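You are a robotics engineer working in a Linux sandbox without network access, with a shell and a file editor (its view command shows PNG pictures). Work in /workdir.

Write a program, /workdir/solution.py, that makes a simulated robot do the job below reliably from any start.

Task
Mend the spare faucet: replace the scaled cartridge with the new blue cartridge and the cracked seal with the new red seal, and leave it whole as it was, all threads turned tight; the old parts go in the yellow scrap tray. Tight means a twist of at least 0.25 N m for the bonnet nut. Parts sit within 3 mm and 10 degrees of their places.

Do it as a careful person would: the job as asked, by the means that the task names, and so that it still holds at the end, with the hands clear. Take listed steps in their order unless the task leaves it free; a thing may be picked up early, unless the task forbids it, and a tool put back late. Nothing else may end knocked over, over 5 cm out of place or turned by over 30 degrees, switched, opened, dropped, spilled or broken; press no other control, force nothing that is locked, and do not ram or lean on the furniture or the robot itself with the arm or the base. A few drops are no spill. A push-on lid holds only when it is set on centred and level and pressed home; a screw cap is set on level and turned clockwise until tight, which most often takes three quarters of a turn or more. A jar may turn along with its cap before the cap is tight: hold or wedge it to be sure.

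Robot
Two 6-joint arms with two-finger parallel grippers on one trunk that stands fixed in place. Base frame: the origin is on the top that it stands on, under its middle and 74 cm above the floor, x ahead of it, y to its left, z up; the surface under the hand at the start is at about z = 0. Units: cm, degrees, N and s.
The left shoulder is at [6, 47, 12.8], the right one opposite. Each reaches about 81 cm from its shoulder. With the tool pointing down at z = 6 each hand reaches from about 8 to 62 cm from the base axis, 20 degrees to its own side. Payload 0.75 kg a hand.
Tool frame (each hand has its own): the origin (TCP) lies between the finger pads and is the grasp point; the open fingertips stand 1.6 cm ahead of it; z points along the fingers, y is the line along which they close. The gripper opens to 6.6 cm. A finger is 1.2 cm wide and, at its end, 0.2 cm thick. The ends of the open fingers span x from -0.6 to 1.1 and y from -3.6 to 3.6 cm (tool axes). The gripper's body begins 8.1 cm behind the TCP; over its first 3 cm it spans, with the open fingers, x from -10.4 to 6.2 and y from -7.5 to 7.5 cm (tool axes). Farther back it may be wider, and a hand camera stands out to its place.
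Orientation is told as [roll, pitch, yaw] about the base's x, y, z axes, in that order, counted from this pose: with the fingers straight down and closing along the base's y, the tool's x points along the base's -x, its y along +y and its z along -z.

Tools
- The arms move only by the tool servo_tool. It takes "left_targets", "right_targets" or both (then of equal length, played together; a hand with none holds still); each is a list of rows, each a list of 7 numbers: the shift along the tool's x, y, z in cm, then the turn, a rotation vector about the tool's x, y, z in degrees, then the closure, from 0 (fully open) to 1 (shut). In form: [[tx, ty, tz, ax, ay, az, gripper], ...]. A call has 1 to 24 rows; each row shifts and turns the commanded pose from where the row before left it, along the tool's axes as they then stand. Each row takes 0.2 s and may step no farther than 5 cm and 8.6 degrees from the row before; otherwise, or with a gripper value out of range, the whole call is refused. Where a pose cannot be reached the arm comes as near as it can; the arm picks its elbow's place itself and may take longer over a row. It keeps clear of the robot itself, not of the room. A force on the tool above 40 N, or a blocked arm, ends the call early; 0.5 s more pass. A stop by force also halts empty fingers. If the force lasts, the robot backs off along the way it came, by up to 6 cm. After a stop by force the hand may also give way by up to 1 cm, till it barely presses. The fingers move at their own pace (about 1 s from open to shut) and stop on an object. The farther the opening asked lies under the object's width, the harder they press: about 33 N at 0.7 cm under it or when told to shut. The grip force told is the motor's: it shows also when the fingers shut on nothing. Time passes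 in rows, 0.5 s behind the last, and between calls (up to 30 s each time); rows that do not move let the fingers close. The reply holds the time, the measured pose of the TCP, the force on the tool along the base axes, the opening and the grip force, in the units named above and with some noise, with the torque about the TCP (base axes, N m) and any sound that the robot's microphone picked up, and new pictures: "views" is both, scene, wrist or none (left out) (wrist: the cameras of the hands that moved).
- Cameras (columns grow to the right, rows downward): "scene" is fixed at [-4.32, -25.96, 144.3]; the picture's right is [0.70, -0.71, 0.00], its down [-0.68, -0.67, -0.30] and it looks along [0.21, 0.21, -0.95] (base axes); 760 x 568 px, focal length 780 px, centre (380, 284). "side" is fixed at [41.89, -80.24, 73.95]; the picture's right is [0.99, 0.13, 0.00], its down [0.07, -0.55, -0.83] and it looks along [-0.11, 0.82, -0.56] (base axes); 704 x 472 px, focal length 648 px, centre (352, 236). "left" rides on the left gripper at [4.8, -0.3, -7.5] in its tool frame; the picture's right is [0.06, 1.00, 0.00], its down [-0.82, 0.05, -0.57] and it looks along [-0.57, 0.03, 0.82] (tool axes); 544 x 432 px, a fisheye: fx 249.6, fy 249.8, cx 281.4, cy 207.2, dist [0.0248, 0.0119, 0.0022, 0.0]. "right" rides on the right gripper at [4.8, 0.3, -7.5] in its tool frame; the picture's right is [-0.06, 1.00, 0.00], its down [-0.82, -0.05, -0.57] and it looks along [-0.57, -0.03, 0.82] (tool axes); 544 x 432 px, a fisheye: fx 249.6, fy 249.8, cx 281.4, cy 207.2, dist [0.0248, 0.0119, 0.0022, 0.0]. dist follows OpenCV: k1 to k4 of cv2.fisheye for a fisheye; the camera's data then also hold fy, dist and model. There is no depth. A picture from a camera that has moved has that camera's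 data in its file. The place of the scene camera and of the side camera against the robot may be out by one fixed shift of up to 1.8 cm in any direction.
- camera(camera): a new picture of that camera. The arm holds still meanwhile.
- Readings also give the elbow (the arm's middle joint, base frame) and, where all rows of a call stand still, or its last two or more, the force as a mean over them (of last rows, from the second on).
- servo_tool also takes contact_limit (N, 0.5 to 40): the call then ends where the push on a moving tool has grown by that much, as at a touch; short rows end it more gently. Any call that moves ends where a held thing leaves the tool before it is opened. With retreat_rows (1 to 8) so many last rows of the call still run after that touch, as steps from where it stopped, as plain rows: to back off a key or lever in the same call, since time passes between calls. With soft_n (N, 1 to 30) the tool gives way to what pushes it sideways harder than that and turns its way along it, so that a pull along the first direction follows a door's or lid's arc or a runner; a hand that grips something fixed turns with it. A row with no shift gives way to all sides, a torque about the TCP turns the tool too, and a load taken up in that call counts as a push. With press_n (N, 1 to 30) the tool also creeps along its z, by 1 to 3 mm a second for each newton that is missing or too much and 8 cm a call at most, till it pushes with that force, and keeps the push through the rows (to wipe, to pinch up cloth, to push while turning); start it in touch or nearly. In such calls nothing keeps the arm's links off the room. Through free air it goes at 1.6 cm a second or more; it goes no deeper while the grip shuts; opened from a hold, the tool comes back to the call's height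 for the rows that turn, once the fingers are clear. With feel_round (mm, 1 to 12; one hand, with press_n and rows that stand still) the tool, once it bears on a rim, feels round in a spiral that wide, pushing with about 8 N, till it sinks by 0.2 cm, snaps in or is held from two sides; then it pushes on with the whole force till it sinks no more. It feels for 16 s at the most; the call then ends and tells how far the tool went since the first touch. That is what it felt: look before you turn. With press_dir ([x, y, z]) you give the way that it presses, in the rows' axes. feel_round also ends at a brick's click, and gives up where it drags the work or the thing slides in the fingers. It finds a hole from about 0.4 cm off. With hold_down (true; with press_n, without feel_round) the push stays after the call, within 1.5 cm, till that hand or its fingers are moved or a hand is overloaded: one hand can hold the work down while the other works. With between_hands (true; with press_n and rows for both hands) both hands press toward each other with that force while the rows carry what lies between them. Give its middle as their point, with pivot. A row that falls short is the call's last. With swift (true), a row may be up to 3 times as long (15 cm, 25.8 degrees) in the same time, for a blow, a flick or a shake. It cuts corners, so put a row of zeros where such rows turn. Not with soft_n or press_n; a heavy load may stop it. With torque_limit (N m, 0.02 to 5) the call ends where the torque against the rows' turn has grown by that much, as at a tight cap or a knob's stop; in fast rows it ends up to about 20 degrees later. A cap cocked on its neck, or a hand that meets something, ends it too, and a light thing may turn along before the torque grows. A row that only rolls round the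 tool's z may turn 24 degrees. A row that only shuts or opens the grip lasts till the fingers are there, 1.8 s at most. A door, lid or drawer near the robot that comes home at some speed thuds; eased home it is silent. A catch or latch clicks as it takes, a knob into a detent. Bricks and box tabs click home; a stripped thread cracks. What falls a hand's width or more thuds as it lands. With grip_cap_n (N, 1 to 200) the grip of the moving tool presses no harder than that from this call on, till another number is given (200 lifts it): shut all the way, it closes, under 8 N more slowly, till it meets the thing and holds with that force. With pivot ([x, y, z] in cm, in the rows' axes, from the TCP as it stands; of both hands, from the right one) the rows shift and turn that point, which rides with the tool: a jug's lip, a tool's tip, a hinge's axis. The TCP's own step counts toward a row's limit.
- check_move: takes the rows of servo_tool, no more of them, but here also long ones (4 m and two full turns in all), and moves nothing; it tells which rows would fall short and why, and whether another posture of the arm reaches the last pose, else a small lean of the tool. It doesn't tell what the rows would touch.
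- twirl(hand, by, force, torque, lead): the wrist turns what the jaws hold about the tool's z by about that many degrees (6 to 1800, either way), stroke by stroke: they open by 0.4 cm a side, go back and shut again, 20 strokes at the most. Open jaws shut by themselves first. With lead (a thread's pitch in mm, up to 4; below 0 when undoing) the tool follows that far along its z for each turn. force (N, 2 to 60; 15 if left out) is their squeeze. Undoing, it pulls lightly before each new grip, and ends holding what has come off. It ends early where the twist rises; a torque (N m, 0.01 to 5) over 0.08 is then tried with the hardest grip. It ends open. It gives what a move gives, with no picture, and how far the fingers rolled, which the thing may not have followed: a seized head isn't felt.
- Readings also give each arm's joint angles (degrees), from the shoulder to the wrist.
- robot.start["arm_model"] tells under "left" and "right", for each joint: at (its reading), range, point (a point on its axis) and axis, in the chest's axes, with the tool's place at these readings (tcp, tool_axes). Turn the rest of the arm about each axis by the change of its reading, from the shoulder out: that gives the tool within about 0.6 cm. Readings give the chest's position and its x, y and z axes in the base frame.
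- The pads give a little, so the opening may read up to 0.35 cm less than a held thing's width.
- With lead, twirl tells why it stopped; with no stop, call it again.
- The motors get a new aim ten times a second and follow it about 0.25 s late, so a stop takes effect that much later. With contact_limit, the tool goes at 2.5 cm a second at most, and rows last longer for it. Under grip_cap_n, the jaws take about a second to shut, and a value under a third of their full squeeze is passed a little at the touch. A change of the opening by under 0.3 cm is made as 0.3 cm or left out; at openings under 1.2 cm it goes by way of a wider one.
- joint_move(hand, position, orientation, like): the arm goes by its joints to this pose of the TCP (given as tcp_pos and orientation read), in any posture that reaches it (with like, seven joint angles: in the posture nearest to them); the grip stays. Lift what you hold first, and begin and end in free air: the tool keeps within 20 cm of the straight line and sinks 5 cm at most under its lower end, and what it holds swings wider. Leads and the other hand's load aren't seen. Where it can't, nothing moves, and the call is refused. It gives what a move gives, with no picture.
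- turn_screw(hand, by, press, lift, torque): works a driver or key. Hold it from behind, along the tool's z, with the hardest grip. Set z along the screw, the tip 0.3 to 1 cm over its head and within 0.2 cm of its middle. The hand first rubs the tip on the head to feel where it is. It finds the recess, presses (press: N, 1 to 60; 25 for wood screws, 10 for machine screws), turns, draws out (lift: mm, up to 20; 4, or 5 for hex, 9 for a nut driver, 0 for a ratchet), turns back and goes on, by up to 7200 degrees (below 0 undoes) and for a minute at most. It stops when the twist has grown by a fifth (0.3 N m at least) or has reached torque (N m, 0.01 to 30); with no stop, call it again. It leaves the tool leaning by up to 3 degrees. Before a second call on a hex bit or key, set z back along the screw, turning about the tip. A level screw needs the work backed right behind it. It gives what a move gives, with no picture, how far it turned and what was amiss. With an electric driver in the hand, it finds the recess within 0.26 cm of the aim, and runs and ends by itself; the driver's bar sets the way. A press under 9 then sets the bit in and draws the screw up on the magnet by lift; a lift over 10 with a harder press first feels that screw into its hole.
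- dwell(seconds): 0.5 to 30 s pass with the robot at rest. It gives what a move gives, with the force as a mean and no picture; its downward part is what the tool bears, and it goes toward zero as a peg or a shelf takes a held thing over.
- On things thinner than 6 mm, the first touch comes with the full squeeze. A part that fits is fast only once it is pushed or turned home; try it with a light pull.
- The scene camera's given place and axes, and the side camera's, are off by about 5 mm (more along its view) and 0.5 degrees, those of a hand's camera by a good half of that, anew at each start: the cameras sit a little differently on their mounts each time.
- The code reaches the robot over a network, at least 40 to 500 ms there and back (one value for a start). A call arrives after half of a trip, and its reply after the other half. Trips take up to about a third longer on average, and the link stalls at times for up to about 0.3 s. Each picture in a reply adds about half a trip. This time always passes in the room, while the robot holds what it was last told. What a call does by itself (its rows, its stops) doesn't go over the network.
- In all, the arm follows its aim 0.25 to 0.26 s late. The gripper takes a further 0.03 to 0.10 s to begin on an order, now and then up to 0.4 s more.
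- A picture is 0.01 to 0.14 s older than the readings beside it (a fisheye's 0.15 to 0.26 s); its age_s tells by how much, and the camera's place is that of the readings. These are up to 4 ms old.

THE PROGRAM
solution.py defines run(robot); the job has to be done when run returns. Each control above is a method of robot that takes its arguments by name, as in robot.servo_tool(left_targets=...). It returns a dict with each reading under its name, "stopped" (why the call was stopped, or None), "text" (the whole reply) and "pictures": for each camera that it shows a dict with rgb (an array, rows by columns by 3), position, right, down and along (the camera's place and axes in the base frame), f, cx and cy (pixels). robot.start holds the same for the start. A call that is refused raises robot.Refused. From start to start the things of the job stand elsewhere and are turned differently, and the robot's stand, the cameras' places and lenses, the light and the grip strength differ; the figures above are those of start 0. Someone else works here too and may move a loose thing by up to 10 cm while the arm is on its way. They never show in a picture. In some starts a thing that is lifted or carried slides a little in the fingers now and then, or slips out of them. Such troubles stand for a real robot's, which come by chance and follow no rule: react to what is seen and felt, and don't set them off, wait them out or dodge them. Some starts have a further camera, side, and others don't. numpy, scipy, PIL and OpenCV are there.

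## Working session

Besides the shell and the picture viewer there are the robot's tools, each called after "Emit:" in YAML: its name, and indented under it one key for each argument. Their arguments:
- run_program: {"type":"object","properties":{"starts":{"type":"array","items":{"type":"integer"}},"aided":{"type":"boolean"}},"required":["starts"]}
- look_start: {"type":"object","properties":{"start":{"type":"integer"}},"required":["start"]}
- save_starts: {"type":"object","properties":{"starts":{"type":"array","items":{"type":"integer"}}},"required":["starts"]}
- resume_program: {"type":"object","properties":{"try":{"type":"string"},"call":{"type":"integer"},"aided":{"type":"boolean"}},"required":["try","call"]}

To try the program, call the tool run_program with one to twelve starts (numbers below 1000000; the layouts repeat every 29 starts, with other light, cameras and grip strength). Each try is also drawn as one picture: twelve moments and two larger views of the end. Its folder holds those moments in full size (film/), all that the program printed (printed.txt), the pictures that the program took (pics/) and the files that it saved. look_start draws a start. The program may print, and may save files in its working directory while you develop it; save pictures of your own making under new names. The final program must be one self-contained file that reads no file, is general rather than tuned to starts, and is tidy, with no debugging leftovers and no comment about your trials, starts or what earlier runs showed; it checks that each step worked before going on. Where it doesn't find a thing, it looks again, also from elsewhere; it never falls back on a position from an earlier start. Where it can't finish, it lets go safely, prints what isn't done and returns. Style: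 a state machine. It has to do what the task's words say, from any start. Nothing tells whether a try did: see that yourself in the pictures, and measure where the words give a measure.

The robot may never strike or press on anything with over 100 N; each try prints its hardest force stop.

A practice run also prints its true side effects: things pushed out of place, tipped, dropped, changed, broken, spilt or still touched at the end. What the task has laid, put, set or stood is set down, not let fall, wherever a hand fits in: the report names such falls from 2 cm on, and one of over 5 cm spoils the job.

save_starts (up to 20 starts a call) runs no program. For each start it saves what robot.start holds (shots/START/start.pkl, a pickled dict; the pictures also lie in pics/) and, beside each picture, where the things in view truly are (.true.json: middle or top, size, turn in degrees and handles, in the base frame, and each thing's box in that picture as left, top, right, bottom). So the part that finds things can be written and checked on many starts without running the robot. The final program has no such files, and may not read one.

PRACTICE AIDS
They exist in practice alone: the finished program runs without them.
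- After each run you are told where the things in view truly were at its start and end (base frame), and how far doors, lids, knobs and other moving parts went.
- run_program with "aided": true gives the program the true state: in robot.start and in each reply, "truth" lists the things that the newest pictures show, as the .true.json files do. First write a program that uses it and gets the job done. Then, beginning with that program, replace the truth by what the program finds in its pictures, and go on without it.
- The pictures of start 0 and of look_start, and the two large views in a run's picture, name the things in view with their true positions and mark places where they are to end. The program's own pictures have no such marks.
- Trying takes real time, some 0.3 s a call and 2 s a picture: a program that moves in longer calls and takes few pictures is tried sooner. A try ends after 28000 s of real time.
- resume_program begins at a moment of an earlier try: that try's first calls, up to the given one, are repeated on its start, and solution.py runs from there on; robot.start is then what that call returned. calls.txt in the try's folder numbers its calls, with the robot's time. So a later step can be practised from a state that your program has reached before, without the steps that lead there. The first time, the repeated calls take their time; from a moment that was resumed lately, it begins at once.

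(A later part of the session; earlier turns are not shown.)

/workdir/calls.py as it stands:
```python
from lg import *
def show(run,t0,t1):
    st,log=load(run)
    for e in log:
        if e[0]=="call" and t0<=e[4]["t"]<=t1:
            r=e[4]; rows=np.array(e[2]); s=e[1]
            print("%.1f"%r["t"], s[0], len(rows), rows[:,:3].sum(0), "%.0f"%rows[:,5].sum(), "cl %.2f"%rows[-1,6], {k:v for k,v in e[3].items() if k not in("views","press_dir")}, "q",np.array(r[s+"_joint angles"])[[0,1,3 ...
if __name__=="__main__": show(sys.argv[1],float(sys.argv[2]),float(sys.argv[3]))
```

Emit:
run_program:
  starts: [0,2,4,8,9,16,18,30,35,49,52,55]
  aided: true

```text
start 0: the program ran to its end; ended at 695 s after 444 calls; force stops 2, the hardest at 40 N; side effects: none; picture: runs/011_start0/film.png
truly, at the start (base frame, cm): new blue cartridge middle [25.0, -24.6, 3.8], turned 138.0 degrees; new red seal middle [30.5, -14.0, 1.9], turned 90.0 degrees; faucet dome middle [34.5, 10.0, 12.0], turned -90.0 degrees; spare faucet lever middle [31.3, 10.0, 15.8], turned -90.0 degrees; yellow scrap tray inside top [42.5, 30.5, 1.3], turned 90.0 degrees; blue t-shirt middle [33.3, -50.6, 3.2], its own corners (two of the hem, then the upper outer ends) [[25.4, -51.0, 0.1], [32.6, -50.2, 0.1], [38.2, -60.4, 0.1], [27.8, -42.9, 0.1]], the middle of its top edge [41.7, -52.9, 0.5], 21% lying open; spare faucet body middle [33.0, 10.0, 6.1], turned -90.0 degrees; faucet parts board middle [36.5, 10.0, 1.2], turned -90.0 degrees; yellow scrap tray middle [42.5, 30.5, 2.2], turned -90.0 degrees; faucet leaflet middle [62.7, 10.2, 13.3], turned -86.0 degrees; dental floss pack middle [40.5, 52.0, 1.2], turned -98.0 degrees
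truly, at the end (base frame, cm): new blue cartridge middle [34.7, 10.0, 12.3], turned -89.0 degrees; new red seal middle [37.2, -16.4, 1.1], turned 116.0 degrees; bonnet nut middle [44.9, 19.8, 2.3], turned 42.0 degrees; faucet dome middle [27.1, 35.3, 3.0], turned -65.0 degrees; spare faucet lever middle [30.4, 25.4, 1.7], turned -164.0 degrees; scaled cartridge middle [45.1, 34.2, 5.1], turned -18.0 degrees; cracked seal middle [43.7, 29.9, 1.5], turned -55.0 degrees; yellow scrap tray inside top [42.6, 30.5, 1.3], turned 90.0 degrees; blue t-shirt middle [33.3, -50.6, 3.2], its own corners (two of the hem, then the upper outer ends) [[25.4, -51.0, 0.1], [32.6, -50.2, 0.1], [38.2, -60.4, 0.1], [27.8, -42.9, 0.1]], the middle of its top edge [41.7, -52.9, 0.5], 21% lying open; dental floss pack middle [40.5, 52.0, 1.2], turned -98.0 degrees; yellow scrap tray middle [42.6, 30.5, 2.2], turned -90.0 degrees; spare faucet body middle [33.1, 10.0, 6.1], turned -90.0 degrees; faucet parts board middle [36.5, 10.0, 1.2], turned -90.0 degrees
fit the new cartridge: the new cartridge does not go onto the faucet
fit the new cartridge: the new cartridge does not go onto the faucet
fit the new seal: the new seal has turned in the fingers
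fit the new seal: the new seal has turned in the fingers
fit the new seal: the right hand was held up on its way
fit the new seal: the right hand was held up on its way
fit the new seal: the new seal was missed
fit the new seal: the new seal was missed
fit the new seal: the new seal was missed
Not done: fit the new seal; put the nut on; tighten the nut; put the dome on; put the lever on; check the work

start 2: the program ran to its end; ended at 853 s after 650 calls; force stops 0; side effects: none; picture: runs/011_start2/film.png
truly, at the start (base frame, cm): new blue cartridge middle [36.7, -20.5, 4.7], turned -109.0 degrees; new red seal middle [30.5, -29.0, 1.9], turned 90.0 degrees; faucet dome middle [34.5, -5.0, 12.0], turned -90.0 degrees; spare faucet lever middle [31.4, -5.0, 15.8], turned -90.0 degrees; yellow scrap tray inside top [42.5, 15.5, 1.3], turned 90.0 degrees; spare faucet body middle [33.0, -5.0, 6.1], turned -90.0 degrees; faucet parts board middle [36.5, -5.0, 1.2], turned -90.0 degrees; yellow scrap tray middle [42.5, 15.5, 2.2], turned -90.0 degrees; faucet leaflet middle [61.8, -5.2, 13.3], turned -91.0 degrees; dental floss pack middle [40.5, 37.0, 1.2], turned -98.0 degrees
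truly, at the end (base frame, cm): new blue cartridge middle [34.8, -5.0, 12.2], turned -90.0 degrees; new red seal middle [34.6, -5.0, 12.5], turned 177.0 degrees; faucet dome middle [34.7, -5.0, 12.0], turned -95.0 degrees; spare faucet lever middle [31.5, -5.0, 15.8], turned -89.0 degrees; scaled cartridge middle [41.2, 19.0, 5.1], turned -38.0 degrees; cracked seal middle [41.9, 14.8, 1.5], turned -48.0 degrees; yellow scrap tray inside top [42.6, 15.6, 1.3], turned 90.0 degrees; dental floss pack middle [40.5, 37.0, 1.2], turned -98.0 degrees; blue t-shirt middle [33.3, -65.6, 3.2], its own corners (two of the hem, then the upper outer ends) [[25.4, -66.0, 0.1], [32.6, -65.2, 0.1], [38.3, -75.4, 0.1], [27.8, -57.9, 0.1]], the middle of its top edge [41.7, -67.8, 0.5], 21% lying open; yellow scrap tray middle [42.6, 15.6, 2.2], turned -90.0 degrees; spare faucet body middle [33.2, -4.9, 6.1], turned -90.0 degrees
fit the new cartridge: the new cartridge does not go onto the faucet
fit the new cartridge: the new cartridge is not seen on the faucet
fit the new cartridge: the new cartridge does not go onto the faucet
The faucet is mended.

start 4: the program ran to its end; ended at 906 s after 456 calls; force stops 0; side effects: none; picture: runs/011_start4/film.png
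truly, at the start (base frame, cm): new blue cartridge middle [17.6, -18.0, 1.4], turned 84.0 degrees; new red seal middle [30.5, -19.0, 1.9], turned 90.0 degrees; faucet dome middle [34.5, 5.0, 12.0], turned -90.0 degrees; spare faucet lever middle [31.3, 5.0, 15.8], turned -90.0 degrees; yellow scrap tray inside top [42.5, 25.5, 1.3], turned 90.0 degrees; spare faucet body middle [33.0, 5.0, 6.1], turned -90.0 degrees; faucet parts board middle [36.5, 5.0, 1.2], turned -90.0 degrees; yellow scrap tray middle [42.5, 25.5, 2.2], turned -90.0 degrees; faucet leaflet middle [61.3, 5.6, 13.3], turned -90.0 degrees
truly, at the end (base frame, cm): new blue cartridge middle [34.7, 5.0, 12.3], turned -91.0 degrees; new red seal middle [42.2, -19.7, 1.1], turned 132.0 degrees; bonnet nut middle [26.8, 29.8, 2.3], turned 94.0 degrees; faucet dome middle [31.8, 19.2, 3.0], turned -81.0 degrees; spare faucet lever middle [38.2, 15.0, 2.0], turned -102.0 degrees; scaled cartridge middle [40.4, 28.8, 5.1], turned -28.0 degrees; cracked seal middle [43.8, 24.7, 1.5], turned -60.0 degrees; yellow scrap tray inside top [42.6, 25.5, 1.3], turned 90.0 degrees; blue t-shirt middle [33.3, -55.6, 3.2], its own corners (two of the hem, then the upper outer ends) [[25.4, -56.0, 0.1], [32.6, -55.2, 0.1], [38.3, -65.4, 0.1], [27.8, -47.9, 0.1]], the middle of its top edge [41.7, -57.8, 0.5], 21% lying open; dental floss pack middle [40.5, 47.0, 1.2], turned -98.0 degrees; yellow scrap tray middle [42.6, 25.5, 2.2], turned -90.0 degrees; spare faucet body middle [33.0, 5.0, 6.1], turned -90.0 degrees
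take the lever off: the lever slipped from the hand
take the lever off: the lever is not to be found
take the lever off: the lever is not to be found
take the lever off: the lever is not to be found
take the lever off: the lever is not to be found
fit the new seal: the new seal has turned in the fingers
fit the new seal: the new seal has turned in the fingers
fit the new seal: the new seal was missed
fit the new seal: the new seal was missed
fit the new seal: the new seal was missed
fit the new seal: the new seal was missed
fit the new seal: the new seal was missed
Not done: fit the new seal; put the nut on; tighten the nut; put the dome on; put the lever on; check the work

start 8: the program ran to its end; ended at 716 s after 562 calls; force stops 0; side effects: none; picture: runs/011_start8/film.png
truly, at the start (base frame, cm): new blue cartridge middle [11.7, -18.7, 1.6], turned -90.0 degrees; new red seal middle [25.5, -24.0, 1.9], turned 90.0 degrees; faucet dome middle [29.5, 0.0, 12.0], turned -90.0 degrees; spare faucet lever middle [26.3, 0.0, 15.8], turned -90.0 degrees; yellow scrap tray inside top [37.5, 20.5, 1.3], turned 90.0 degrees; spare faucet body middle [28.0, 0.0, 6.1], turned -90.0 degrees; faucet parts board middle [31.5, 0.0, 1.2], turned -90.0 degrees; yellow scrap tray middle [37.5, 20.5, 2.2], turned -90.0 degrees; faucet leaflet middle [58.0, 0.8, 13.3], turned -93.0 degrees; dental floss pack middle [35.5, 42.0, 1.2], turned -98.0 degrees
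truly, at the end (base frame, cm): new blue cartridge middle [29.7, -0.1, 12.2], turned -91.0 degrees; new red seal middle [29.5, -0.1, 12.5], turned 98.0 degrees; faucet dome middle [29.6, 0.0, 12.0], turned -91.0 degrees; spare faucet lever middle [26.4, 0.1, 15.8], turned -92.0 degrees; scaled cartridge middle [35.9, 16.8, 5.1], turned -46.0 degrees; cracked seal middle [38.5, 20.6, 1.5], turned -10.0 degrees; yellow scrap tray inside top [37.5, 20.5, 1.3], turned 90.0 degrees; dental floss pack middle [35.5, 42.0, 1.2], turned -98.0 degrees; blue t-shirt middle [28.3, -60.6, 3.2], its own corners (two of the hem, then the upper outer ends) [[20.4, -61.0, 0.1], [27.6, -60.2, 0.1], [33.3, -70.4, 0.1], [22.8, -52.9, 0.1]], the middle of its top edge [36.7, -62.8, 0.5], 21% lying open; yellow scrap tray middle [37.5, 20.5, 2.2], turned -90.0 degrees
The faucet is mended.

start 9: the program ran to its end; ended at 907 s after 560 calls; force stops 0; side effects: none; picture: runs/011_start9/film.png
truly, at the start (base frame, cm): new blue cartridge middle [20.3, -13.7, 4.7], turned 95.0 degrees; new red seal middle [25.5, -24.0, 1.9], turned 90.0 degrees; faucet dome middle [29.5, 0.0, 12.0], turned -90.0 degrees; spare faucet lever middle [26.3, 0.0, 15.8], turned -90.0 degrees; yellow scrap tray inside top [37.5, 20.5, 1.3], turned 90.0 degrees; spare faucet body middle [28.0, 0.0, 6.1], turned -90.0 degrees; faucet parts board middle [31.5, 0.0, 1.2], turned -90.0 degrees; yellow scrap tray middle [37.5, 20.5, 2.2], turned -90.0 degrees; faucet leaflet middle [57.5, 1.3, 13.3], turned -89.0 degrees; dental floss pack middle [35.5, 42.0, 1.2], turned -98.0 degrees
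truly, at the end (base frame, cm): new blue cartridge middle [29.7, -0.1, 12.2], turned -92.0 degrees; new red seal middle [29.5, -0.2, 12.5], turned 94.0 degrees; faucet dome middle [29.6, -0.1, 12.0], turned -90.0 degrees; spare faucet lever middle [26.4, -0.1, 15.8], turned -90.0 degrees; scaled cartridge middle [37.1, 23.2, 5.1], turned -37.0 degrees; cracked seal middle [38.5, 18.3, 1.5], turned -70.0 degrees; yellow scrap tray inside top [37.6, 20.5, 1.3], turned 90.0 degrees; dental floss pack middle [35.5, 42.0, 1.2], turned -98.0 degrees; blue t-shirt middle [28.3, -60.6, 3.2], its own corners (two of the hem, then the upper outer ends) [[20.4, -61.0, 0.1], [27.6, -60.2, 0.1], [33.3, -70.4, 0.1], [22.8, -52.9, 0.1]], the middle of its top edge [36.7, -62.8, 0.5], 21% lying open; yellow scrap tray middle [37.6, 20.5, 2.2], turned -90.0 degrees
fit the new cartridge: the new cartridge slipped from the hand
The faucet is mended.

start 16: the program ran to its end; ended at 1025 s after 571 calls; force stops 0; side effects: none; picture: runs/011_start16/film.png
truly, at the start (base frame, cm): new blue cartridge middle [15.9, -17.3, 3.8], turned -18.0 degrees; new red seal middle [25.5, -24.0, 1.9], turned 90.0 degrees; faucet dome middle [29.5, 0.0, 12.0], turned -90.0 degrees; spare faucet lever middle [26.3, 0.0, 15.8], turned -90.0 degrees; yellow scrap tray inside top [37.5, 20.5, 1.3], turned 90.0 degrees; spare faucet body middle [28.0, 0.0, 6.1], turned -90.0 degrees; yellow scrap tray middle [37.5, 20.5, 2.2], turned -90.0 degrees; faucet parts board middle [31.5, 0.0, 1.2], turned -90.0 degrees; faucet leaflet middle [58.6, -2.2, 13.3], turned -91.0 degrees; dental floss pack middle [35.5, 42.0, 1.2], turned -98.0 degrees
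truly, at the end (base frame, cm): new blue cartridge middle [29.7, -0.1, 12.2], turned -91.0 degrees; new red seal middle [29.5, -0.2, 12.5], turned 95.0 degrees; bonnet nut middle [29.6, -0.2, 11.6], turned -22.0 degrees; faucet dome middle [29.6, -0.2, 12.0], turned -89.0 degrees; spare faucet lever middle [19.8, -15.3, 1.9], turned 24.0 degrees; scaled cartridge middle [39.9, 24.0, 5.1], turned -34.0 degrees; cracked seal middle [37.9, 20.0, 1.5], turned -39.0 degrees; yellow scrap tray inside top [37.6, 20.5, 1.3], turned 90.0 degrees; dental floss pack middle [35.5, 42.0, 1.2], turned -98.0 degrees; blue t-shirt middle [28.3, -60.6, 3.2], its own corners (two of the hem, then the upper outer ends) [[20.4, -61.0, 0.1], [27.6, -60.2, 0.1], [33.3, -70.4, 0.1], [22.8, -52.9, 0.1]], the middle of its top edge [36.7, -62.8, 0.5], 21% lying open; yellow scrap tray middle [37.6, 20.5, 2.2], turned -90.0 degrees
put the lever on: the lever is not seen on the faucet
put the lever on: the lever is not to be found
put the lever on: the left hand cannot get at the lever
put the lever on: the left hand cannot get at the lever
put the lever on: the lever is not to be found
put the lever on: the left hand cannot get at the lever
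put the lever on: the left hand cannot get at the lever
Not done: put the lever on; check the work

start 18: the simulator could not run this start; take another

start 30: the program ran to its end; ended at 787 s after 472 calls; force stops 0; side effects: none; picture: runs/011_start30/film.png
truly, at the start (base frame, cm): new blue cartridge middle [37.5, -11.0, 4.7], turned 28.0 degrees; new red seal middle [25.5, -24.0, 1.9], turned 90.0 degrees; faucet dome middle [29.5, 0.0, 12.0], turned -90.0 degrees; spare faucet lever middle [26.3, 0.0, 15.8], turned -90.0 degrees; yellow scrap tray inside top [37.5, 20.5, 1.3], turned 90.0 degrees; spare faucet body middle [28.0, 0.0, 6.1], turned -90.0 degrees; faucet parts board middle [31.5, 0.0, 1.2], turned -90.0 degrees; yellow scrap tray middle [37.5, 20.5, 2.2], turned -90.0 degrees; faucet leaflet middle [58.5, 0.0, 13.3], turned -90.0 degrees; dental floss pack middle [35.5, 42.0, 1.2], turned -98.0 degrees
truly, at the end (base frame, cm): new blue cartridge middle [29.8, 0.1, 12.3], turned -89.0 degrees; new red seal middle [42.2, -19.0, 1.1], turned 105.0 degrees; bonnet nut middle [29.5, 25.2, 2.3], turned 128.0 degrees; faucet dome middle [21.8, 25.6, 3.0], turned -79.0 degrees; spare faucet lever middle [25.2, 14.5, 1.7], turned 178.0 degrees; scaled cartridge middle [36.0, 17.1, 5.1], turned -45.0 degrees; cracked seal middle [38.6, 21.2, 1.5], turned -8.0 degrees; yellow scrap tray inside top [37.6, 20.5, 1.3], turned 90.0 degrees; dental floss pack middle [35.5, 42.0, 1.2], turned -98.0 degrees; blue t-shirt middle [28.3, -60.6, 3.2], its own corners (two of the hem, then the upper outer ends) [[20.4, -61.0, 0.1], [27.6, -60.2, 0.1], [33.2, -70.4, 0.1], [22.8, -52.9, 0.1]], the middle of its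 top edge [36.7, -62.9, 0.5], 21% lying open; yellow scrap tray middle [37.6, 20.5, 2.2], turned -90.0 degrees
fit the new cartridge: the new cartridge does not go onto the faucet
fit the new cartridge: the new cartridge does not go onto the faucet
fit the new cartridge: the new cartridge does not go onto the faucet
fit the new seal: the new seal has turned in the fingers
fit the new seal: the new seal has turned in the fingers
fit the new seal: the new seal was missed
fit the new seal: the new seal was missed
fit the new seal: the new seal was missed
fit the new seal: the new seal was missed
fit the new seal: the new seal was missed
Not done: fit the new seal; put the nut on; tighten the nut; put the dome on; put the lever on; check the work

start 35: the program ran to its end; ended at 467 s after 380 calls; force stops 0; side effects: none; picture: runs/011_start35/film.png
truly, at the start (base frame, cm): new blue cartridge middle [21.8, -4.6, 4.7], turned -80.0 degrees; new red seal middle [25.5, -14.0, 1.9], turned 90.0 degrees; faucet dome middle [29.5, 10.0, 12.0], turned -90.0 degrees; spare faucet lever middle [26.3, 10.0, 15.8], turned -90.0 degrees; yellow scrap tray inside top [37.5, 30.5, 1.3], turned 90.0 degrees; blue t-shirt middle [28.3, -50.6, 3.2], its own corners (two of the hem, then the upper outer ends) [[20.4, -51.0, 0.1], [27.6, -50.2, 0.1], [33.2, -60.4, 0.1], [22.8, -42.9, 0.1]], the middle of its top edge [36.7, -52.9, 0.5], 21% lying open; spare faucet body middle [28.0, 10.0, 6.1], turned -90.0 degrees; yellow scrap tray middle [37.5, 30.5, 2.2], turned -90.0 degrees; faucet parts board middle [31.5, 10.0, 1.2], turned -90.0 degrees; faucet leaflet middle [58.5, 9.7, 13.3], turned -92.0 degrees; dental floss pack middle [35.5, 52.0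, 1.2], turned -98.0 degrees
truly, at the end (base frame, cm): new blue cartridge middle [29.7, 10.0, 12.3], turned -91.0 degrees; new red seal middle [29.6, 10.1, 13.1], turned 101.0 degrees; bonnet nut middle [40.1, 20.2, 2.3], turned 44.0 degrees; faucet dome middle [21.9, 34.7, 3.0], turned -67.0 degrees; spare faucet lever middle [24.6, 24.7, 1.7], turned -173.0 degrees; scaled cartridge middle [40.0, 33.9, 5.1], turned -20.0 degrees; cracked seal middle [38.7, 29.5, 1.5], turned -57.0 degrees; yellow scrap tray inside top [37.6, 30.5, 1.3], turned 90.0 degrees; blue t-shirt middle [28.3, -50.6, 3.2], its own corners (two of the hem, then the upper outer ends) [[20.4, -51.0, 0.1], [27.6, -50.2, 0.1], [33.2, -60.4, 0.1], [22.8, -42.9, 0.1]], the middle of its top edge [36.7, -52.9, 0.5], 21% lying open; dental floss pack middle [35.5, 52.0, 1.2], turned -98.0 degrees; yellow scrap tray middle [37.6, 30.5, 2.2], turned -90.0 degrees; spare faucet body middle [28.0, 10.0, 6.1], turned -90.0 degrees; faucet parts board middle [31.5, 10.0, 1.2], turned -90.0 degrees
fit the new seal: the new seal is not seen round the cartridge
fit the new seal: the new seal is not to be found
fit the new seal: the right hand gets no view of [ 4. 13.]
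fit the new seal: the right hand gets no view of [ 4. 13.]
fit the new seal: the right hand gets no view of [ 1. 11.]
fit the new seal: the right hand gets no view of [ 3. 13.]
fit the new seal: the right hand gets no view of [ 4. 12.]
Not done: fit the new seal; put the nut on; tighten the nut; put the dome on; put the lever on; check the work

start 49: the program ran to its end; ended at 442 s after 337 calls; force stops 0; side effects: none; picture: runs/011_start49/film.png
truly, at the start (base frame, cm): new blue cartridge middle [27.9, -12.2, 4.7], turned -26.0 degrees; new red seal middle [25.5, -24.0, 1.9], turned 90.0 degrees; faucet dome middle [29.5, 0.0, 12.0], turned -90.0 degrees; spare faucet lever middle [26.3, 0.0, 15.8], turned -90.0 degrees; scaled cartridge middle [29.7, 0.0, 12.2], turned -90.0 degrees; yellow scrap tray inside top [37.5, 20.5, 1.3], turned 90.0 degrees; spare faucet body middle [28.0, 0.0, 6.1], turned -90.0 degrees; yellow scrap tray middle [37.5, 20.5, 2.2], turned -90.0 degrees; faucet parts board middle [31.5, 0.0, 1.2], turned -90.0 degrees; faucet leaflet middle [59.2, 3.9, 13.3], turned -89.0 degrees; dental floss pack middle [35.5, 42.0, 1.2], turned -98.0 degrees
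truly, at the end (base frame, cm): new blue cartridge middle [29.7, 0.0, 12.3], turned -91.0 degrees; new red seal middle [35.3, -15.7, 1.1], turned 105.0 degrees; bonnet nut middle [29.6, 25.4, 2.3], turned 146.0 degrees; faucet dome middle [22.0, 24.9, 3.0], turned -80.0 degrees; spare faucet lever middle [25.2, 14.6, 1.7], turned 178.0 degrees; scaled cartridge middle [40.0, 23.7, 5.1], turned -34.0 degrees; cracked seal middle [36.7, 19.5, 1.5], turned -15.0 degrees; yellow scrap tray inside top [37.6, 20.4, 1.3], turned 90.0 degrees; dental floss pack middle [35.5, 42.0, 1.2], turned -98.0 degrees; blue t-shirt middle [28.3, -60.6, 3.2], its own corners (two of the hem, then the upper outer ends) [[20.4, -61.0, 0.1], [27.6, -60.2, 0.1], [33.2, -70.4, 0.1], [22.8, -52.9, 0.1]], the middle of its top edge [36.7, -62.9, 0.5], 21% lying open; yellow scrap tray middle [37.6, 20.4, 2.2], turned -90.0 degrees
scrap the cracked seal: the cracked seal slipped from the hand
fit the new seal: the new seal has turned in the fingers
fit the new seal: the new seal has turned in the fingers
fit the new seal: the new seal was missed
fit the new seal: the new seal was missed
fit the new seal: the new seal was missed
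fit the new seal: the new seal was missed
fit the new seal: the new seal was missed
Not done: fit the new seal; put the nut on; tighten the nut; put the dome on; put the lever on; check the work

start 52: the program ran to its end; ended at 676 s after 523 calls; force stops 0; side effects: none; picture: runs/011_start52/film.png
truly, at the start (base frame, cm): new blue cartridge middle [23.3, -27.9, 4.7], turned -116.0 degrees; new red seal middle [30.5, -34.0, 1.9], turned 90.0 degrees; faucet dome middle [34.5, -10.0, 12.0], turned -90.0 degrees; spare faucet lever middle [31.3, -10.0, 15.8], turned -90.0 degrees; scaled cartridge middle [34.7, -10.0, 12.2], turned -90.0 degrees; yellow scrap tray inside top [42.5, 10.5, 1.3], turned 90.0 degrees; spare faucet body middle [33.0, -10.0, 6.1], turned -90.0 degrees; faucet parts board middle [36.5, -10.0, 1.2], turned -90.0 degrees; dental floss pack middle [40.5, 32.0, 1.2], turned -98.0 degrees
truly, at the end (base frame, cm): new blue cartridge middle [34.7, -10.0, 12.2], turned -89.0 degrees; new red seal middle [34.5, -10.0, 12.5], turned 111.0 degrees; faucet dome middle [34.5, -10.0, 12.0], turned -101.0 degrees; spare faucet lever middle [31.4, -10.1, 15.8], turned -89.0 degrees; scaled cartridge middle [41.0, 14.1, 5.1], turned -44.0 degrees; cracked seal middle [43.6, 10.0, 1.5], turned -45.0 degrees; yellow scrap tray inside top [42.5, 10.5, 1.3], turned 90.0 degrees; dental floss pack middle [40.5, 32.0, 1.2], turned -98.0 degrees; blue t-shirt middle [33.3, -70.6, 3.2], its own corners (two of the hem, then the upper outer ends) [[25.4, -71.0, 0.1], [32.6, -70.2, 0.1], [38.2, -80.4, 0.1], [27.8, -62.9, 0.1]], the middle of its top edge [41.7, -72.9, 0.5], 21% lying open; spare faucet body middle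 [33.0, -10.0, 6.1], turned -90.0 degrees; yellow scrap tray middle [42.5, 10.5, 2.2], turned -90.0 degrees; faucet parts board middle [36.5, -10.0, 1.2], turned -90.0 degrees
scrap the cracked seal: the cracked seal does not come off alone
put the lever on: the lever is not seen on the faucet
The faucet is mended.

start 55: the program ran to its end; ended at 681 s after 521 calls; force stops 0; side effects: none; picture: runs/011_start55/film.png
truly, at the start (base frame, cm): new blue cartridge middle [8.5, -22.9, 3.8], turned -62.0 degrees; new red seal middle [25.5, -24.0, 1.9], turned 90.0 degrees; faucet dome middle [29.5, 0.0, 12.0], turned -90.0 degrees; spare faucet lever middle [26.3, 0.0, 15.8], turned -90.0 degrees; yellow scrap tray inside top [37.5, 20.5, 1.3], turned 90.0 degrees; spare faucet body middle [28.0, 0.0, 6.1], turned -90.0 degrees; faucet parts board middle [31.5, 0.0, 1.2], turned -90.0 degrees; yellow scrap tray middle [37.5, 20.5, 2.2], turned -90.0 degrees; faucet leaflet middle [58.6, -0.8, 13.3], turned -88.0 degrees; dental floss pack middle [35.5, 42.0, 1.2], turned -98.0 degrees
truly, at the end (base frame, cm): new blue cartridge middle [29.8, -0.2, 12.2], turned -91.0 degrees; new red seal middle [29.6, -0.3, 12.5], turned 106.0 degrees; faucet dome middle [29.7, -0.3, 12.0], turned -88.0 degrees; spare faucet lever middle [26.5, -0.2, 15.8], turned -91.0 degrees; scaled cartridge middle [37.1, 22.9, 5.1], turned -38.0 degrees; cracked seal middle [38.5, 18.4, 1.5], turned -71.0 degrees; yellow scrap tray inside top [37.6, 20.4, 1.3], turned 90.0 degrees; dental floss pack middle [35.5, 42.0, 1.2], turned -98.0 degrees; blue t-shirt middle [28.3, -60.6, 3.2], its own corners (two of the hem, then the upper outer ends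) [[20.4, -61.0, 0.1], [27.6, -60.2, 0.1], [33.3, -70.4, 0.1], [22.8, -52.9, 0.1]], the middle of its top edge [36.7, -62.8, 0.5], 21% lying open; yellow scrap tray middle [37.6, 20.4, 2.2], turned -90.0 degrees
put the nut on: the bonnet nut does not go onto the faucet
The faucet is mended.
```

```bash
cd /workdir; sec(){ awk -v s="$2" -v n="$3" '/^######/{on=($2==s && (n==0 || $3==n))} on' runs/$1/dbg.txt | grep -v "marks\|check \|mount" | cut -c1-${4:-190}; }; declare -f sec > sec.sh; sec 011_start30 fit_seal 1; sec 011_start49 fit_seal 1;  sec 011_start49 fit_seal 3
```

```text
###### fit_seal 1 t 651.3 #388
== find new seal t 651.3 #388 r [-0.66 -1.11 18.55] h64 l18 w 4.39 F [6.4, 13.0, 0.9] 0.0
  chose 0 of 45 room 7.4 twist 0
  SEARCH new seal 3 0 0.80 [ -3.97 -24.06   1.78] -1 0.78 [ -3.97 -24.06   1.77] 0 T [ -4.  -24.    1.7] -180/0
  chose 3 of 24 room 3.2 twist 10
  loose new seal 0.74 [ -4.   -24.14   1.82] -1/0 moved [-0.03 -0.08  0.04] T [ -4.  -24.    1.7] -180/0
  loose new seal 0.73 [ -3.97 -24.14   1.82] -1/0 moved [ 0.03  0.   -0.  ] T [ -4.  -24.    1.7] -180/0
  settle [0.32 0.25 0.13] [ 0.25 -0.26  0.25]
  settle [0.16 0.1  0.12] [-0.23 -0.01 -0.04]
  settle [0.08 0.17 0.07] [ 0.24 -0.02 -0.09]
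  settle [ 0.02  0.01 -0.05] [-0.08  0.11  0.04]
  settled [-0.   -0.04 -0.09]
== seized new seal t 668.4 #399 r [ -4.03 -24.1    3.46] h44 l20 w 2.98 F [-0.5, 2.0, 2.9] 0.03
  held new seal 0.56 [ -4.17 -24.14   4.58] tilt 32.0 slid [-0.03 -0.01  0.12] T [ -4.1 -23.9   3.4] -174/30
TROUBLE fit_seal the new seal has turned in the fingers
###### fit_seal 1 t 342.2 #257
== find new seal t 342.2 #257 r [-0.48 -1.07 18.93] h63 l20 w 4.39 F [7.3, 12.3, 2.5] 0.0
  chose 0 of 45 room 7.4 twist 0
  SEARCH new seal 3 0 0.77 [ -3.96 -24.02   1.77] -2 0.76 [ -3.95 -24.01   1.76] -4 T [ -4.  -24.    1.7] -180/0
  chose 3 of 24 room 3.1 twist 9
  loose new seal 0.71 [ -3.99 -24.1    1.82] -2/0 moved [-0.03 -0.08  0.05] T [ -4.  -24.    1.7] -180/0
  loose new seal 0.77 [ -4.01 -24.15   1.63] -2/0 moved [-0.02 -0.05 -0.19] T [ -4.  -24.    1.7] -180/0
  settle [0.58 0.43 0.41] [ 1.38 -0.68 -1.22]
  settle [0.19 0.02 0.16] [-0.04 -0.07 -0.26]
  settle [-0.11 -0.1  -0.01] [-0.23  0.3   0.08]
  settled [-0.21 -0.24 -0.08]
== seized new seal t 354.4 #267 r [ -3.89 -23.9    3.22] h43 l20 w 2.99 F [2.8, 2.2, 2.4] -0.06
  held new seal 0.69 [ -4.29 -24.3    4.69] tilt 61.0 slid [ 0.03 -0.02 -0.19] T [ -4.1 -24.    3.6] -170/30
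TROUBLE fit_seal the new seal has turned in the fingers
###### fit_seal 3 t 356.4 #268
  chose 1451 of 2271 room 2.2 twist 0
  held new seal 0.59 [  5.62 -16.04   8.87] tilt 90.9 slid [ 0.   -0.01  0.  ] T [  5.9 -15.7   6.9] -152/59
  settle [-0.2  -0.17 -0.17] [-0.15 -0.17  0.37]
  settled [-0.24 -0.12 -0.12]
  sink [-0.04  0.15  0.28]
  sink [-0.1   0.28  0.11]
== down new seal t 367.6 #275 r [  6.68 -15.22   2.99] h46 l8 w 2.91 F [-2.4, -1.9, 4.8] 0.04
  loose new seal 0.20 [  5.72 -15.6    2.4 ] 50/90 moved [-0.26  0.43  0.02] T [  5.7 -16.3   0.9] -163/0
== find new seal t 370.8 #277 r [  6.99 -14.62   7.41] h47 l8 w 4.39 F [1.2, -0.7, -5.9] 0.05
  chose 0 of 45 room 8.0 twist 0
  SEARCH new seal 3 0 0.76 [  5.71 -16.31   0.91] 1 0.76 [  5.71 -16.31   0.91] -5 T [  5.7 -16.3   0.9] -163/0
  chose 3 of 24 room 2.4 twist 1
  loose new seal 0.88 [  5.73 -16.31   0.89] 1/1 moved [ 0.02 -0.01 -0.02] T [  5.7 -16.3   0.9] -163/0
  loose new seal 0.79 [  5.74 -16.3    0.87] 1/1 moved [ 0.01  0.01 -0.02] T [  5.7 -16.3   0.9] -163/0
  settle [ 0.14  0.13 -0.14] [ 0.1   0.01 -0.5 ]
  settle [-0.03 -0.01 -0.09] [-0.67  0.51 -0.38]
  settled [-0.05 -0.03 -0.1 ]
== seized new seal t 382.0 #286 r [  5.72 -16.27   2.74] h46 l21 w 1.87 F [-1.7, -0.7, 3.9] -0.09
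TROUBLE fit_seal the new seal was missed
```

```bash
cd /workdir && for r in runs/010_* runs/011_*; do [ -f $r/dbg.txt ] && echo "$r $(grep -m1 -A3 'seized new seal' $r/dbg.txt | grep 'seized\|held' | cut -c1-125 | sed 's/== seized new seal//; s/F \[.*//; s/held new seal//' | tr '\n' ' ')"; done; python3 calls.py 011_start49 351 357; python3 calls.py 011_start30 664 671
```

```text
runs/010_start0  t 334.0 #185 r [ -4.32 -24.39   3.23] h43 l35 w 2.98     0.68 [ -4.07 -23.95   4.7 ] tilt 0.4 slid [-0.13 -0.01 -0.02] T [ -4.1 -23.8   4.6] 179/0    0.57 [-1.93 -3.56 16.55] tilt 0.8 slid [-0.01 -0.    0.03] T [-1.9 -3.4 16.4] -161/0 
runs/010_start11  t 291.0 #169 r [ -3.99 -24.16   3.36] h55 l19 w 2.91     0.66 [ -3.73 -24.19   5.02] tilt 0.2 slid [-0.07  0.   -0.01] T [ -3.8 -24.    4.8] 178/1    0.65 [-1.59 -3.83 16.75] tilt 0.5 slid [-0.01 -0.    0.01] T [-1.8 -3.7 16.6] -173/0 
runs/010_start13  t 306.9 #175 r [ -4.08 -23.99   3.31] h35 l20 w 2.92     0.61 [ -4.13 -24.13   4.59] tilt 0.6 slid [-0.02 -0.02  0.04] T [ -4.  -24.1   4.6] -180/0    0.61 [-2.14 -3.32 16.75] tilt 0.6 slid [-0.02  0.01  0.02] T [-2.  -3.3 16.7] -151/1 
runs/010_start15  t 279.4 #175 r [ -4.12 -24.12   3.4 ] h64 l35 w 2.9     0.27 [ -4.06 -23.92   4.95] tilt 0.9 slid [-0.01  0.02  0.02] T [ -4.  -24.1   4.7] -179/8    0.27 [-1.72 -3.88 17.07] tilt 0.6 slid [-0.04  0.03 -0.03] T [-1.7 -3.8 16.9] -179/8 
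runs/010_start16  t 304.4 #189 r [ -3.96 -24.14   3.29] h45 l20 w 2.99     0.49 [ -3.91 -24.04   4.92] tilt 0.6 slid [ 0.04 -0.01  0.08] T [ -3.9 -23.9   4.9] -180/1    0.58 [-1.58 -3.62 16.94] tilt 0.2 slid [ 0.01 -0.    0.03] T [-1.6 -3.4 16.9] -170/0 
runs/010_start18 
runs/010_start2  t 302.4 #209 r [ -4.13 -24.08   3.32] h-45 l19 w 2.97     0.58 [ -4.33 -24.24   4.71] tilt 1.3 slid [ 0.02 -0.01  0.06] T [ -4.2 -24.1   4.6] -180/1    0.61 [-2.27 -3.19 16.92] tilt 0.3 slid [-0.01  0.    0.04] T [-2.3 -3.1 16.8] -78/0 
runs/010_start21  t 265.8 #178 r [ -4.   -24.09   3.22] h34 l20 w 2.91     0.54 [ -3.97 -24.13   4.83] tilt 2.5 slid [-0.13 -0.02  0.06] T [ -4.  -24.1   4.7] -177/4    0.59 [-1.97 -3.57 17.08] tilt 1.3 slid [-0.01 -0.    0.02] T [-2.  -3.6 17. ] -156/2 
runs/010_start28  t 262.4 #173 r [ -3.82 -24.     3.36] h42 l20 w 3.0     0.55 [ -3.98 -24.12   4.76] tilt 0.2 slid [ 0.08 -0.01  0.06] T [ -4.  -24.1   4.7] -180/1    0.68 [-1.67 -3.72 16.85] tilt 0.6 slid [ 0. -0. -0.] T [-1.7 -3.7 16.8] -159/1 
runs/010_start4  t 345.5 #203 r [ -4.04 -24.35   3.32] h44 l27 w 3.0     0.74 [ -3.93 -24.32   4.91] tilt 0.4 slid [ 0.04 -0.02  0.03] T [ -3.9 -24.2   4.9] 179/0    0.58 [-1.93 -3.55 17.08] tilt 0.1 slid [ 0.01 -0.01  0.01] T [-2.  -3.4 17. ] -171/1 
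runs/010_start8  t 358.3 #251 r [ -3.89 -24.15   3.29] h43 l20 w 2.98     0.50 [ -3.79 -24.3    4.75] tilt 3.0 slid [ 0.08 -0.01  0.16] T [ -3.8 -24.2   4.6] -180/5    0.62 [-1.65 -3.17 17.06] tilt 1.6 slid [-0.   -0.02  0.02] T [-1.8 -3.2 16.9] -160/3 
runs/010_start9  t 374.5 #203 r [ -4.02 -24.19   3.26] h57 l19 w 2.92     0.49 [ -4.05 -24.05   4.83] tilt 0.9 slid [-0.01 -0.01  0.04] T [ -4.  -23.9   4.8] 179/0    0.52 [-1.47 -4.2  16.55] tilt 0.6 slid [0.01 0.01 0.01] T [-1.3 -4.  16.5] -176/0 
runs/011_start0  t 571.2 #362 r [ -4.19 -24.18   3.33] h41 l36 w 2.94     0.64 [ -4.34 -23.71   4.63] tilt 0.6 slid [ 0.04 -0.02  0.06] T [ -4.4 -23.7   4.6] -174/1    0.51 [-2.12 -3.46 16.79] tilt 1.3 slid [-0.   -0.02  0.03] T [-2.1 -3.4 16.8] -152/1 
runs/011_start16  t 312.5 #213 r [ -4.02 -24.02   3.28] h48 l20 w 2.98     0.61 [ -4.36 -23.81   4.53] tilt 12.0 slid [-0.1  -0.01  0.24] T [ -4.4 -23.7   4.2] 179/13    0.64 [-1.85 -3.79 17.25] tilt 1.1 slid [ 0.   -0.01 -0.  ] T [-1.9 -3.8 17.2] -166/2 
runs/011_start18  t 420.3 #310 r [ -4.17 -24.01   3.31] h44 l20 w 2.98     0.57 [ -4.18 -23.84   4.42] tilt 6.7 slid [-0.02 -0.03  0.27] T [ -4.2 -23.8   4.3] -180/8    0.65 [-1.79 -3.55 17.22] tilt 1.2 slid [ 0.   -0.01  0.  ] T [-1.9 -3.5 17.2] -165/2 
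runs/011_start2  t 550.8 #433 r [ -4.14 -23.92   3.33] h-38 l19 w 2.94     0.51 [ -4.11 -24.07   4.61] tilt 1.6 slid [-0.03 -0.    0.03] T [ -4.  -23.9   4.5] -180/2    0.62 [-2.23 -3.38 16.98] tilt 0.8 slid [-0.01 -0.    0.03] T [-2.2 -3.3 16.9] -94/1 
runs/011_start30  t 668.4 #399 r [ -4.03 -24.1    3.46] h44 l20 w 2.98     0.56 [ -4.17 -24.14   4.58] tilt 32.0 slid [-0.03 -0.01  0.12] T [ -4.1 -23.9   3.4] -174/30 
runs/011_start35  t 304.2 #238 r [ -4.04 -24.44   3.27] h61 l32 w 2.88     0.66 [ -3.86 -24.47   4.72] tilt 2.0 slid [ 0.01 -0.01  0.05] T [ -3.8 -24.3   4.7] -179/2    0.67 [-1.45 -4.01 16.72] tilt 0.6 slid [-0. -0.  0.] T [-1.5 -3.8 16.6] -172/1 
runs/011_start4  t 816.3 #391 r [ -4.13 -24.18   3.19] h43 l27 w 3.0     0.68 [ -4.14 -24.06   4.08] tilt 27.6 slid [-0.1 -0.   0.4] T [ -4.  -23.7   3.1] -157/27 
runs/011_start49  t 354.4 #267 r [ -3.89 -23.9    3.22] h43 l20 w 2.99     0.69 [ -4.29 -24.3    4.69] tilt 61.0 slid [ 0.03 -0.02 -0.19] T [ -4.1 -24.    3.6] -170/30 
runs/011_start52  t 402.0 #333 r [ -4.06 -24.01   3.44] h21 l20 w 2.94     0.43 [ -3.98 -23.89   4.66] tilt 5.6 slid [-0.16 -0.04  0.09] T [ -4.  -23.8   4.4] 178/9    0.52 [-2.55 -3.26 16.9 ] tilt 0.1 slid [ 0.   -0.01 -0.01] T [-2.6 -3.3 16.9] -158/4 
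runs/011_start55  t 322.6 #242 r [ -4.08 -24.     3.18] h44 l20 w 2.98     0.51 [ -4.19 -23.9    4.69] tilt 2.8 slid [-0.06 -0.01  0.11] T [ -4.2 -23.9   4.5] -180/5    0.63 [-1.76 -3.7  16.74] tilt 2.1 slid [-0.01 -0.01  0.02] T [-1.8 -3.6 16.6] -161/3 
runs/011_start8  t 364.3 #266 r [ -4.04 -24.27   3.32] h56 l19 w 2.91     0.70 [ -4.16 -24.14   4.9 ] tilt 0.8 slid [-0.09 -0.01 -0.  ] T [ -4.2 -24.    4.8] 177/0    0.65 [-1.82 -3.76 17.05] tilt 0.2 slid [-0. -0.  0.] T [-1.9 -3.6 16.9] -176/1 
runs/011_start9  t 431.0 #250 r [ -4.08 -24.27   3.3 ] h58 l20 w 2.92     0.68 [ -4.05 -24.18   4.56] tilt 5.6 slid [-0.12 -0.02  0.24] T [ -4.  -24.1   4.5] 178/7    0.57 [-1.57 -4.19 16.67] tilt 0.7 slid [-0.   -0.01  0.  ] T [-1.4 -4.3 16.8] -176/2 
351.7 r 1 [-0.12 -0.09 -0.07] 0 cl 0.33 {} q [ 51.5  -7.1 142.7  -6.9  24.3  16.9] [ -3.91 -24.07   3.22] w 4.39 [-4.3, -4.8, -0.9] -0.05 
352.5 r 1 [0.35 0.13 0.18] -0 cl 0.33 {} q [ 51.7  -7.1 142.7  -7.5  23.8  17.5] [ -3.81 -23.93   3.29] w 4.39 [0.7, 0.4, 4.5] -0.13 
354.4 r 1 [0. 0. 0.] 0 cl 1.00 {'grip_cap_n': 10} q [ 51.9  -7.1 142.8  -7.5  23.7  17.3] [ -3.89 -23.9    3.22] w 2.99 [2.8, 2.2, 2.4] -0.06 
356.4 r 7 [-1.68  0.2  -3.21] -0 cl 1.00 {} q [ 51.9 -12.2 140.5  -5.8  31.   15.6] [ -4.02 -24.02   6.18] w 2.96 [1.6, 0.5, -7.6] 0.06 
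664.0 r 1 [-0.08 -0.12 -0.01] 0 cl 0.33 {} q [ 53.7  -8.3 143.6  -9.   22.2  21.4] [ -4.06 -24.32   3.33] w 4.39 [-0.4, -2.2, -4.5] -0.03 
665.1 r 1 [-0.15  0.26 -0.01] -0 cl 0.33 {} q [ 53.7  -8.3 143.4  -8.7  22.   21.3] [ -4.01 -24.16   3.44] w 4.39 [-2.0, -2.8, -3.0] 0.03 
666.3 r 1 [ 0.58 -0.16  0.09] 0 cl 0.33 {} q [ 53.9  -8.3 143.4  -9.3  22.1  22.1] [ -3.98 -24.12   3.48] w 4.39 [2.1, 0.6, -0.2] -0.05 
668.4 r 1 [0. 0. 0.] 0 cl 1.00 {'grip_cap_n': 10} q [ 53.8  -8.3 143.4  -8.6  22.1  21.1] [ -4.03 -24.1    3.46] w 2.98 [-0.5, 2.0, 2.9] 0.03 
670.8 r 7 [-1.69  0.18 -3.18] 0 cl 1.00 {} q [ 54.3 -13.4 141.1  -7.7  29.5  20.4] [ -4.22 -24.18   6.35] w 2.98 [0.3, 1.5, -6.5] 0.1 
```

```bash
cd /workdir && . ./sec.sh; sec 011_start30 fit_cartridge 1 | tail -42; sec 011_start0 fit_cartridge 1 | tail -32
```

```text
  held new cartridge 0.74 [-1.78 -3.8  13.32] tilt 1.1 slid [ 0.   -0.02 -0.05] T [-1.85 -3.8  13.3 ] 0/1
  faucet 0.45 [-0.02 -0.04] -0.1 shift [ 0.03 -0.01 -0.01] T [0. 0.] 0
  settle [ 0.19  0.21 -0.75] [-0.54  0.97  0.08]
  settle [ 0.18  0.22 -0.59] [-0.26  0.75  0.  ]
  settled [0.07 0.58 0.16]
  held new cartridge 0.66 [ 0.06 -0.11 12.91] tilt 0.9 slid [-0.01 -0.01 -0.01] T [ 0.05 -0.1  12.9 ] 0/1
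  faucet 0.61 [-0.01 -0.07] -0.2 shift [-0.01  0.01 -0.01] T [0. 0.] 0
  centre 12.469999999999999 [ 0.08 -0.05  0.44]
  centre 11.75 [ 0.08 -0.05  1.16]
  settle [ 0.04  0.07 -1.16] [-0.12  0.88 -0.02]
  settle [-0.08 -0.06 -0.15] [-0.52  1.07 -0.12]
  settle [-0.1   0.08  0.06] [-0.36  0.43  0.52]
  settled [-0.05  0.1  -0.02]
  held new cartridge 0.71 [ 0.28 -0.37 11.74] tilt 1.3 slid [ 0.01  0.   -0.01] T [ 0.15 -0.3  11.7 ] 0/2
  faucet 0.63 [ 0.   -0.07] -0.1 shift [ 0.    0.03 -0.  ] T [0. 0.] 0
  centre 11.75 [ 0.27 -0.31 -0.01]
  settle [-0.12  0.24  0.01] [0.51 1.22 0.42]
  settle [ 0.03  0.03 -0.06] [-0.23  1.07 -0.04]
  settle [ 0.01  0.16 -0.07] [ 0.12  0.48 -0.08]
  settled [-0.23  0.2   0.15]
  held new cartridge 0.72 [ 0.37 -0.47 11.58] tilt 1.4 slid [ 0.01  0.   -0.01] T [ 0.35 -0.4  11.5 ] 0/2
  faucet 0.61 [ 0.   -0.07] -0.2 shift [-0.01  0.04 -0.01] T [0. 0.] 0
  centre 11.75 [ 0.38 -0.43 -0.16]
  settle [-0.22  0.33  0.17] [0.76 1.19 0.01]
  settle [-0.21  0.15  0.03] [0.15 1.15 0.09]
  settle [-0.06  0.06  0.01] [-0.1   0.61  0.07]
  settled [-0.23  0.01  0.02]
  held new cartridge 0.70 [ 0.48 -0.14 11.7 ] tilt 1.6 slid [-0.01 -0.    0.01] T [ 0.35 -0.2  11.7 ] 0/2
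  faucet 0.60 [ 0.01 -0.08] -0.2 shift [-0.02  0.04 -0.03] T [0. 0.] 0
== nodded new cartridge t 377.1 #209 r [ 0.45  0.04 18.72] h89 l18 w 0.79 F [-6.1, -11.9, 3.2] 0.0
  sink [-0.45  0.01 -0.89]
== sunk new cartridge t 379.8 #211 r [ 0.4   0.06 18.72] h89 l19 w 0.79 F [1.3, -0.3, -1.7] -0.04
  held new cartridge 0.71 [ 0.76 -0.09 11.27] tilt 2.6 slid [ 0.09 -0.06 -0.04] T [ 0.65 -0.1  11.2 ] 0/3
  faucet 0.63 [ 0.   -0.06] -0.2 shift [-0.01  0.05 -0.01] T [0. 0.] 0
== pressed {'force': 8} t 384.0 #214 r [ 0.49  0.15 18.7 ] h89 l20 w 0.78 F [4.1, 6.3, 11.8] 0.07
  held new cartridge 0.68 [ 0.9   0.1  11.29] tilt 3.1 slid [ 0.05  0.05 -0.03] T [ 0.65  0.   11.2 ] -1/3
  faucet 0.63 [ 0.01 -0.06] -0.2 shift [-0.01  0.03 -0.01] T [0. 0.] 0
   TEXT #216 ['the right tool went since the first touch: [0.05, 0.09, -0.22]']
== pressed {'force': 12, 'feel_round': 4} t 401.9 #216 r [ 0.52  0.27 18.5 ] h-269 l22 w 0.79 F [-0.8, 2.4, 9.8] -0.02
  held new cartridge 0.66 [ 0.99  0.39 11.22] tilt 3.6 slid [-0.08  0.02 -0.13] T [ 0.75  0.2  11.2 ] 0/4
  faucet 0.63 [ 0.02 -0.05] -0.1 shift [-0.    0.03 -0.  ] T [0. 0.] 0
TROUBLE fit_cartridge the new cartridge does not go onto the faucet
  settle [ 0.84 -0.56  0.39] [ 0.05 -0.15 -0.96]
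  settle [ 0.33 -0.09  0.2 ] [ 0.76 -0.33 -0.6 ]
  settled [ 0.65 -0.29  0.17]
  held new cartridge 0.61 [-0.91  0.05 11.5 ] tilt 1.4 slid [ 0.   -0.02 -0.03] T [-0.85  0.19 11.4 ] 2/2
  faucet 0.59 [-0.02 -0.05] -0.1 shift [ 0.02 -0.09 -0.01] T [ 0.1 -0.1] 0
  centre 11.75 [-0.9   0.15 -0.25]
  settle [ 0.92 -0.32  0.25] [ 1.38  0.16 -1.18]
  settle [ 0.33 -0.07  0.06] [ 1.   -0.1  -0.96]
  settle [ 0.34 -0.14  0.44] [ 0.27 -0.54 -0.34]
  settled [ 0.69 -0.14  0.36]
  held new cartridge 0.60 [-0.78 -0.13 11.36] tilt 1.0 slid [-0.01 -0.01 -0.03] T [-0.75 -0.   11.3 ] 1/2
  faucet 0.59 [ 0.   -0.05] -0.1 shift [ 0.   -0.09 -0.01] T [ 0.1 -0.1] 0
  centre 11.75 [-0.78 -0.03 -0.39]
  settle [ 0.76 -0.1   0.39] [ 0.96 -0.19 -0.8 ]
  settle [ 0.66 -0.16  0.28] [ 0.47 -0.19 -0.92]
  settle [ 0.29 -0.21 -0.09] [-0.05  0.15 -0.17]
  settled [ 0.57 -0.12  0.38]
  held new cartridge 0.60 [-0.75 -0.16 11.38] tilt 1.3 slid [ 0.   -0.01 -0.02] T [-0.65 -0.   11.3 ] 1/2
  faucet 0.64 [ 0.01 -0.05] -0.1 shift [-0.01 -0.08 -0.02] T [ 0.1 -0.1] 0
== nodded new cartridge t 383.0 #238 r [-0.64  0.25 18.72] h-269 l35 w 0.8 F [-5.2, -9.6, 11.1] -0.02
  sink [ 0.63 -0.35 -0.93]
== sunk new cartridge t 386.5 #240 r [-0.72  0.31 18.73] h-269 l37 w 0.8 F [-9.0, -13.5, -3.1] -0.12
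  held new cartridge 0.58 [-0.68  0.12 11.41] tilt 1.2 slid [ 0.13  0.02 -0.15] T [-0.65  0.3  11.3 ] 1/3
  faucet 0.58 [ 0.01 -0.05] -0.1 shift [ 0.01 -0.11  0.  ] T [ 0.1 -0.1] 0
== pressed {'force': 8} t 390.4 #243 r [-0.76  0.48 18.77] h-269 l37 w 0.8 F [5.2, 6.8, 10.5] 0.13
  held new cartridge 0.65 [-0.68  0.29 11.42] tilt 1.2 slid [ 0.06  0.02 -0.05] T [-0.65  0.5  11.3 ] 1/2
  faucet 0.55 [ 0.01 -0.05] -0.1 shift [ 0.01 -0.15  0.02] T [0.1 0. ] 0
   TEXT #245 ['the right tool went since the first touch: [0.12, -0.44, -0.32]']
== pressed {'force': 12, 'feel_round': 4} t 408.0 #245 r [-0.64  0.04 18.41] h-269 l38 w 0.77 F [-5.5, -12.6, 8.3] 0.06
  held new cartridge 0.58 [-0.62  0.05 11.31] tilt 0.4 slid [-0.25  0.01 -0.08] T [-0.55  0.1  11.3 ] 1/0
  faucet 0.57 [ 0.   -0.08] -0.0 shift [ 0.01 -0.11  0.02] T [0.1 0. ] 0
TROUBLE fit_cartridge the new cartridge does not go onto the faucet
```

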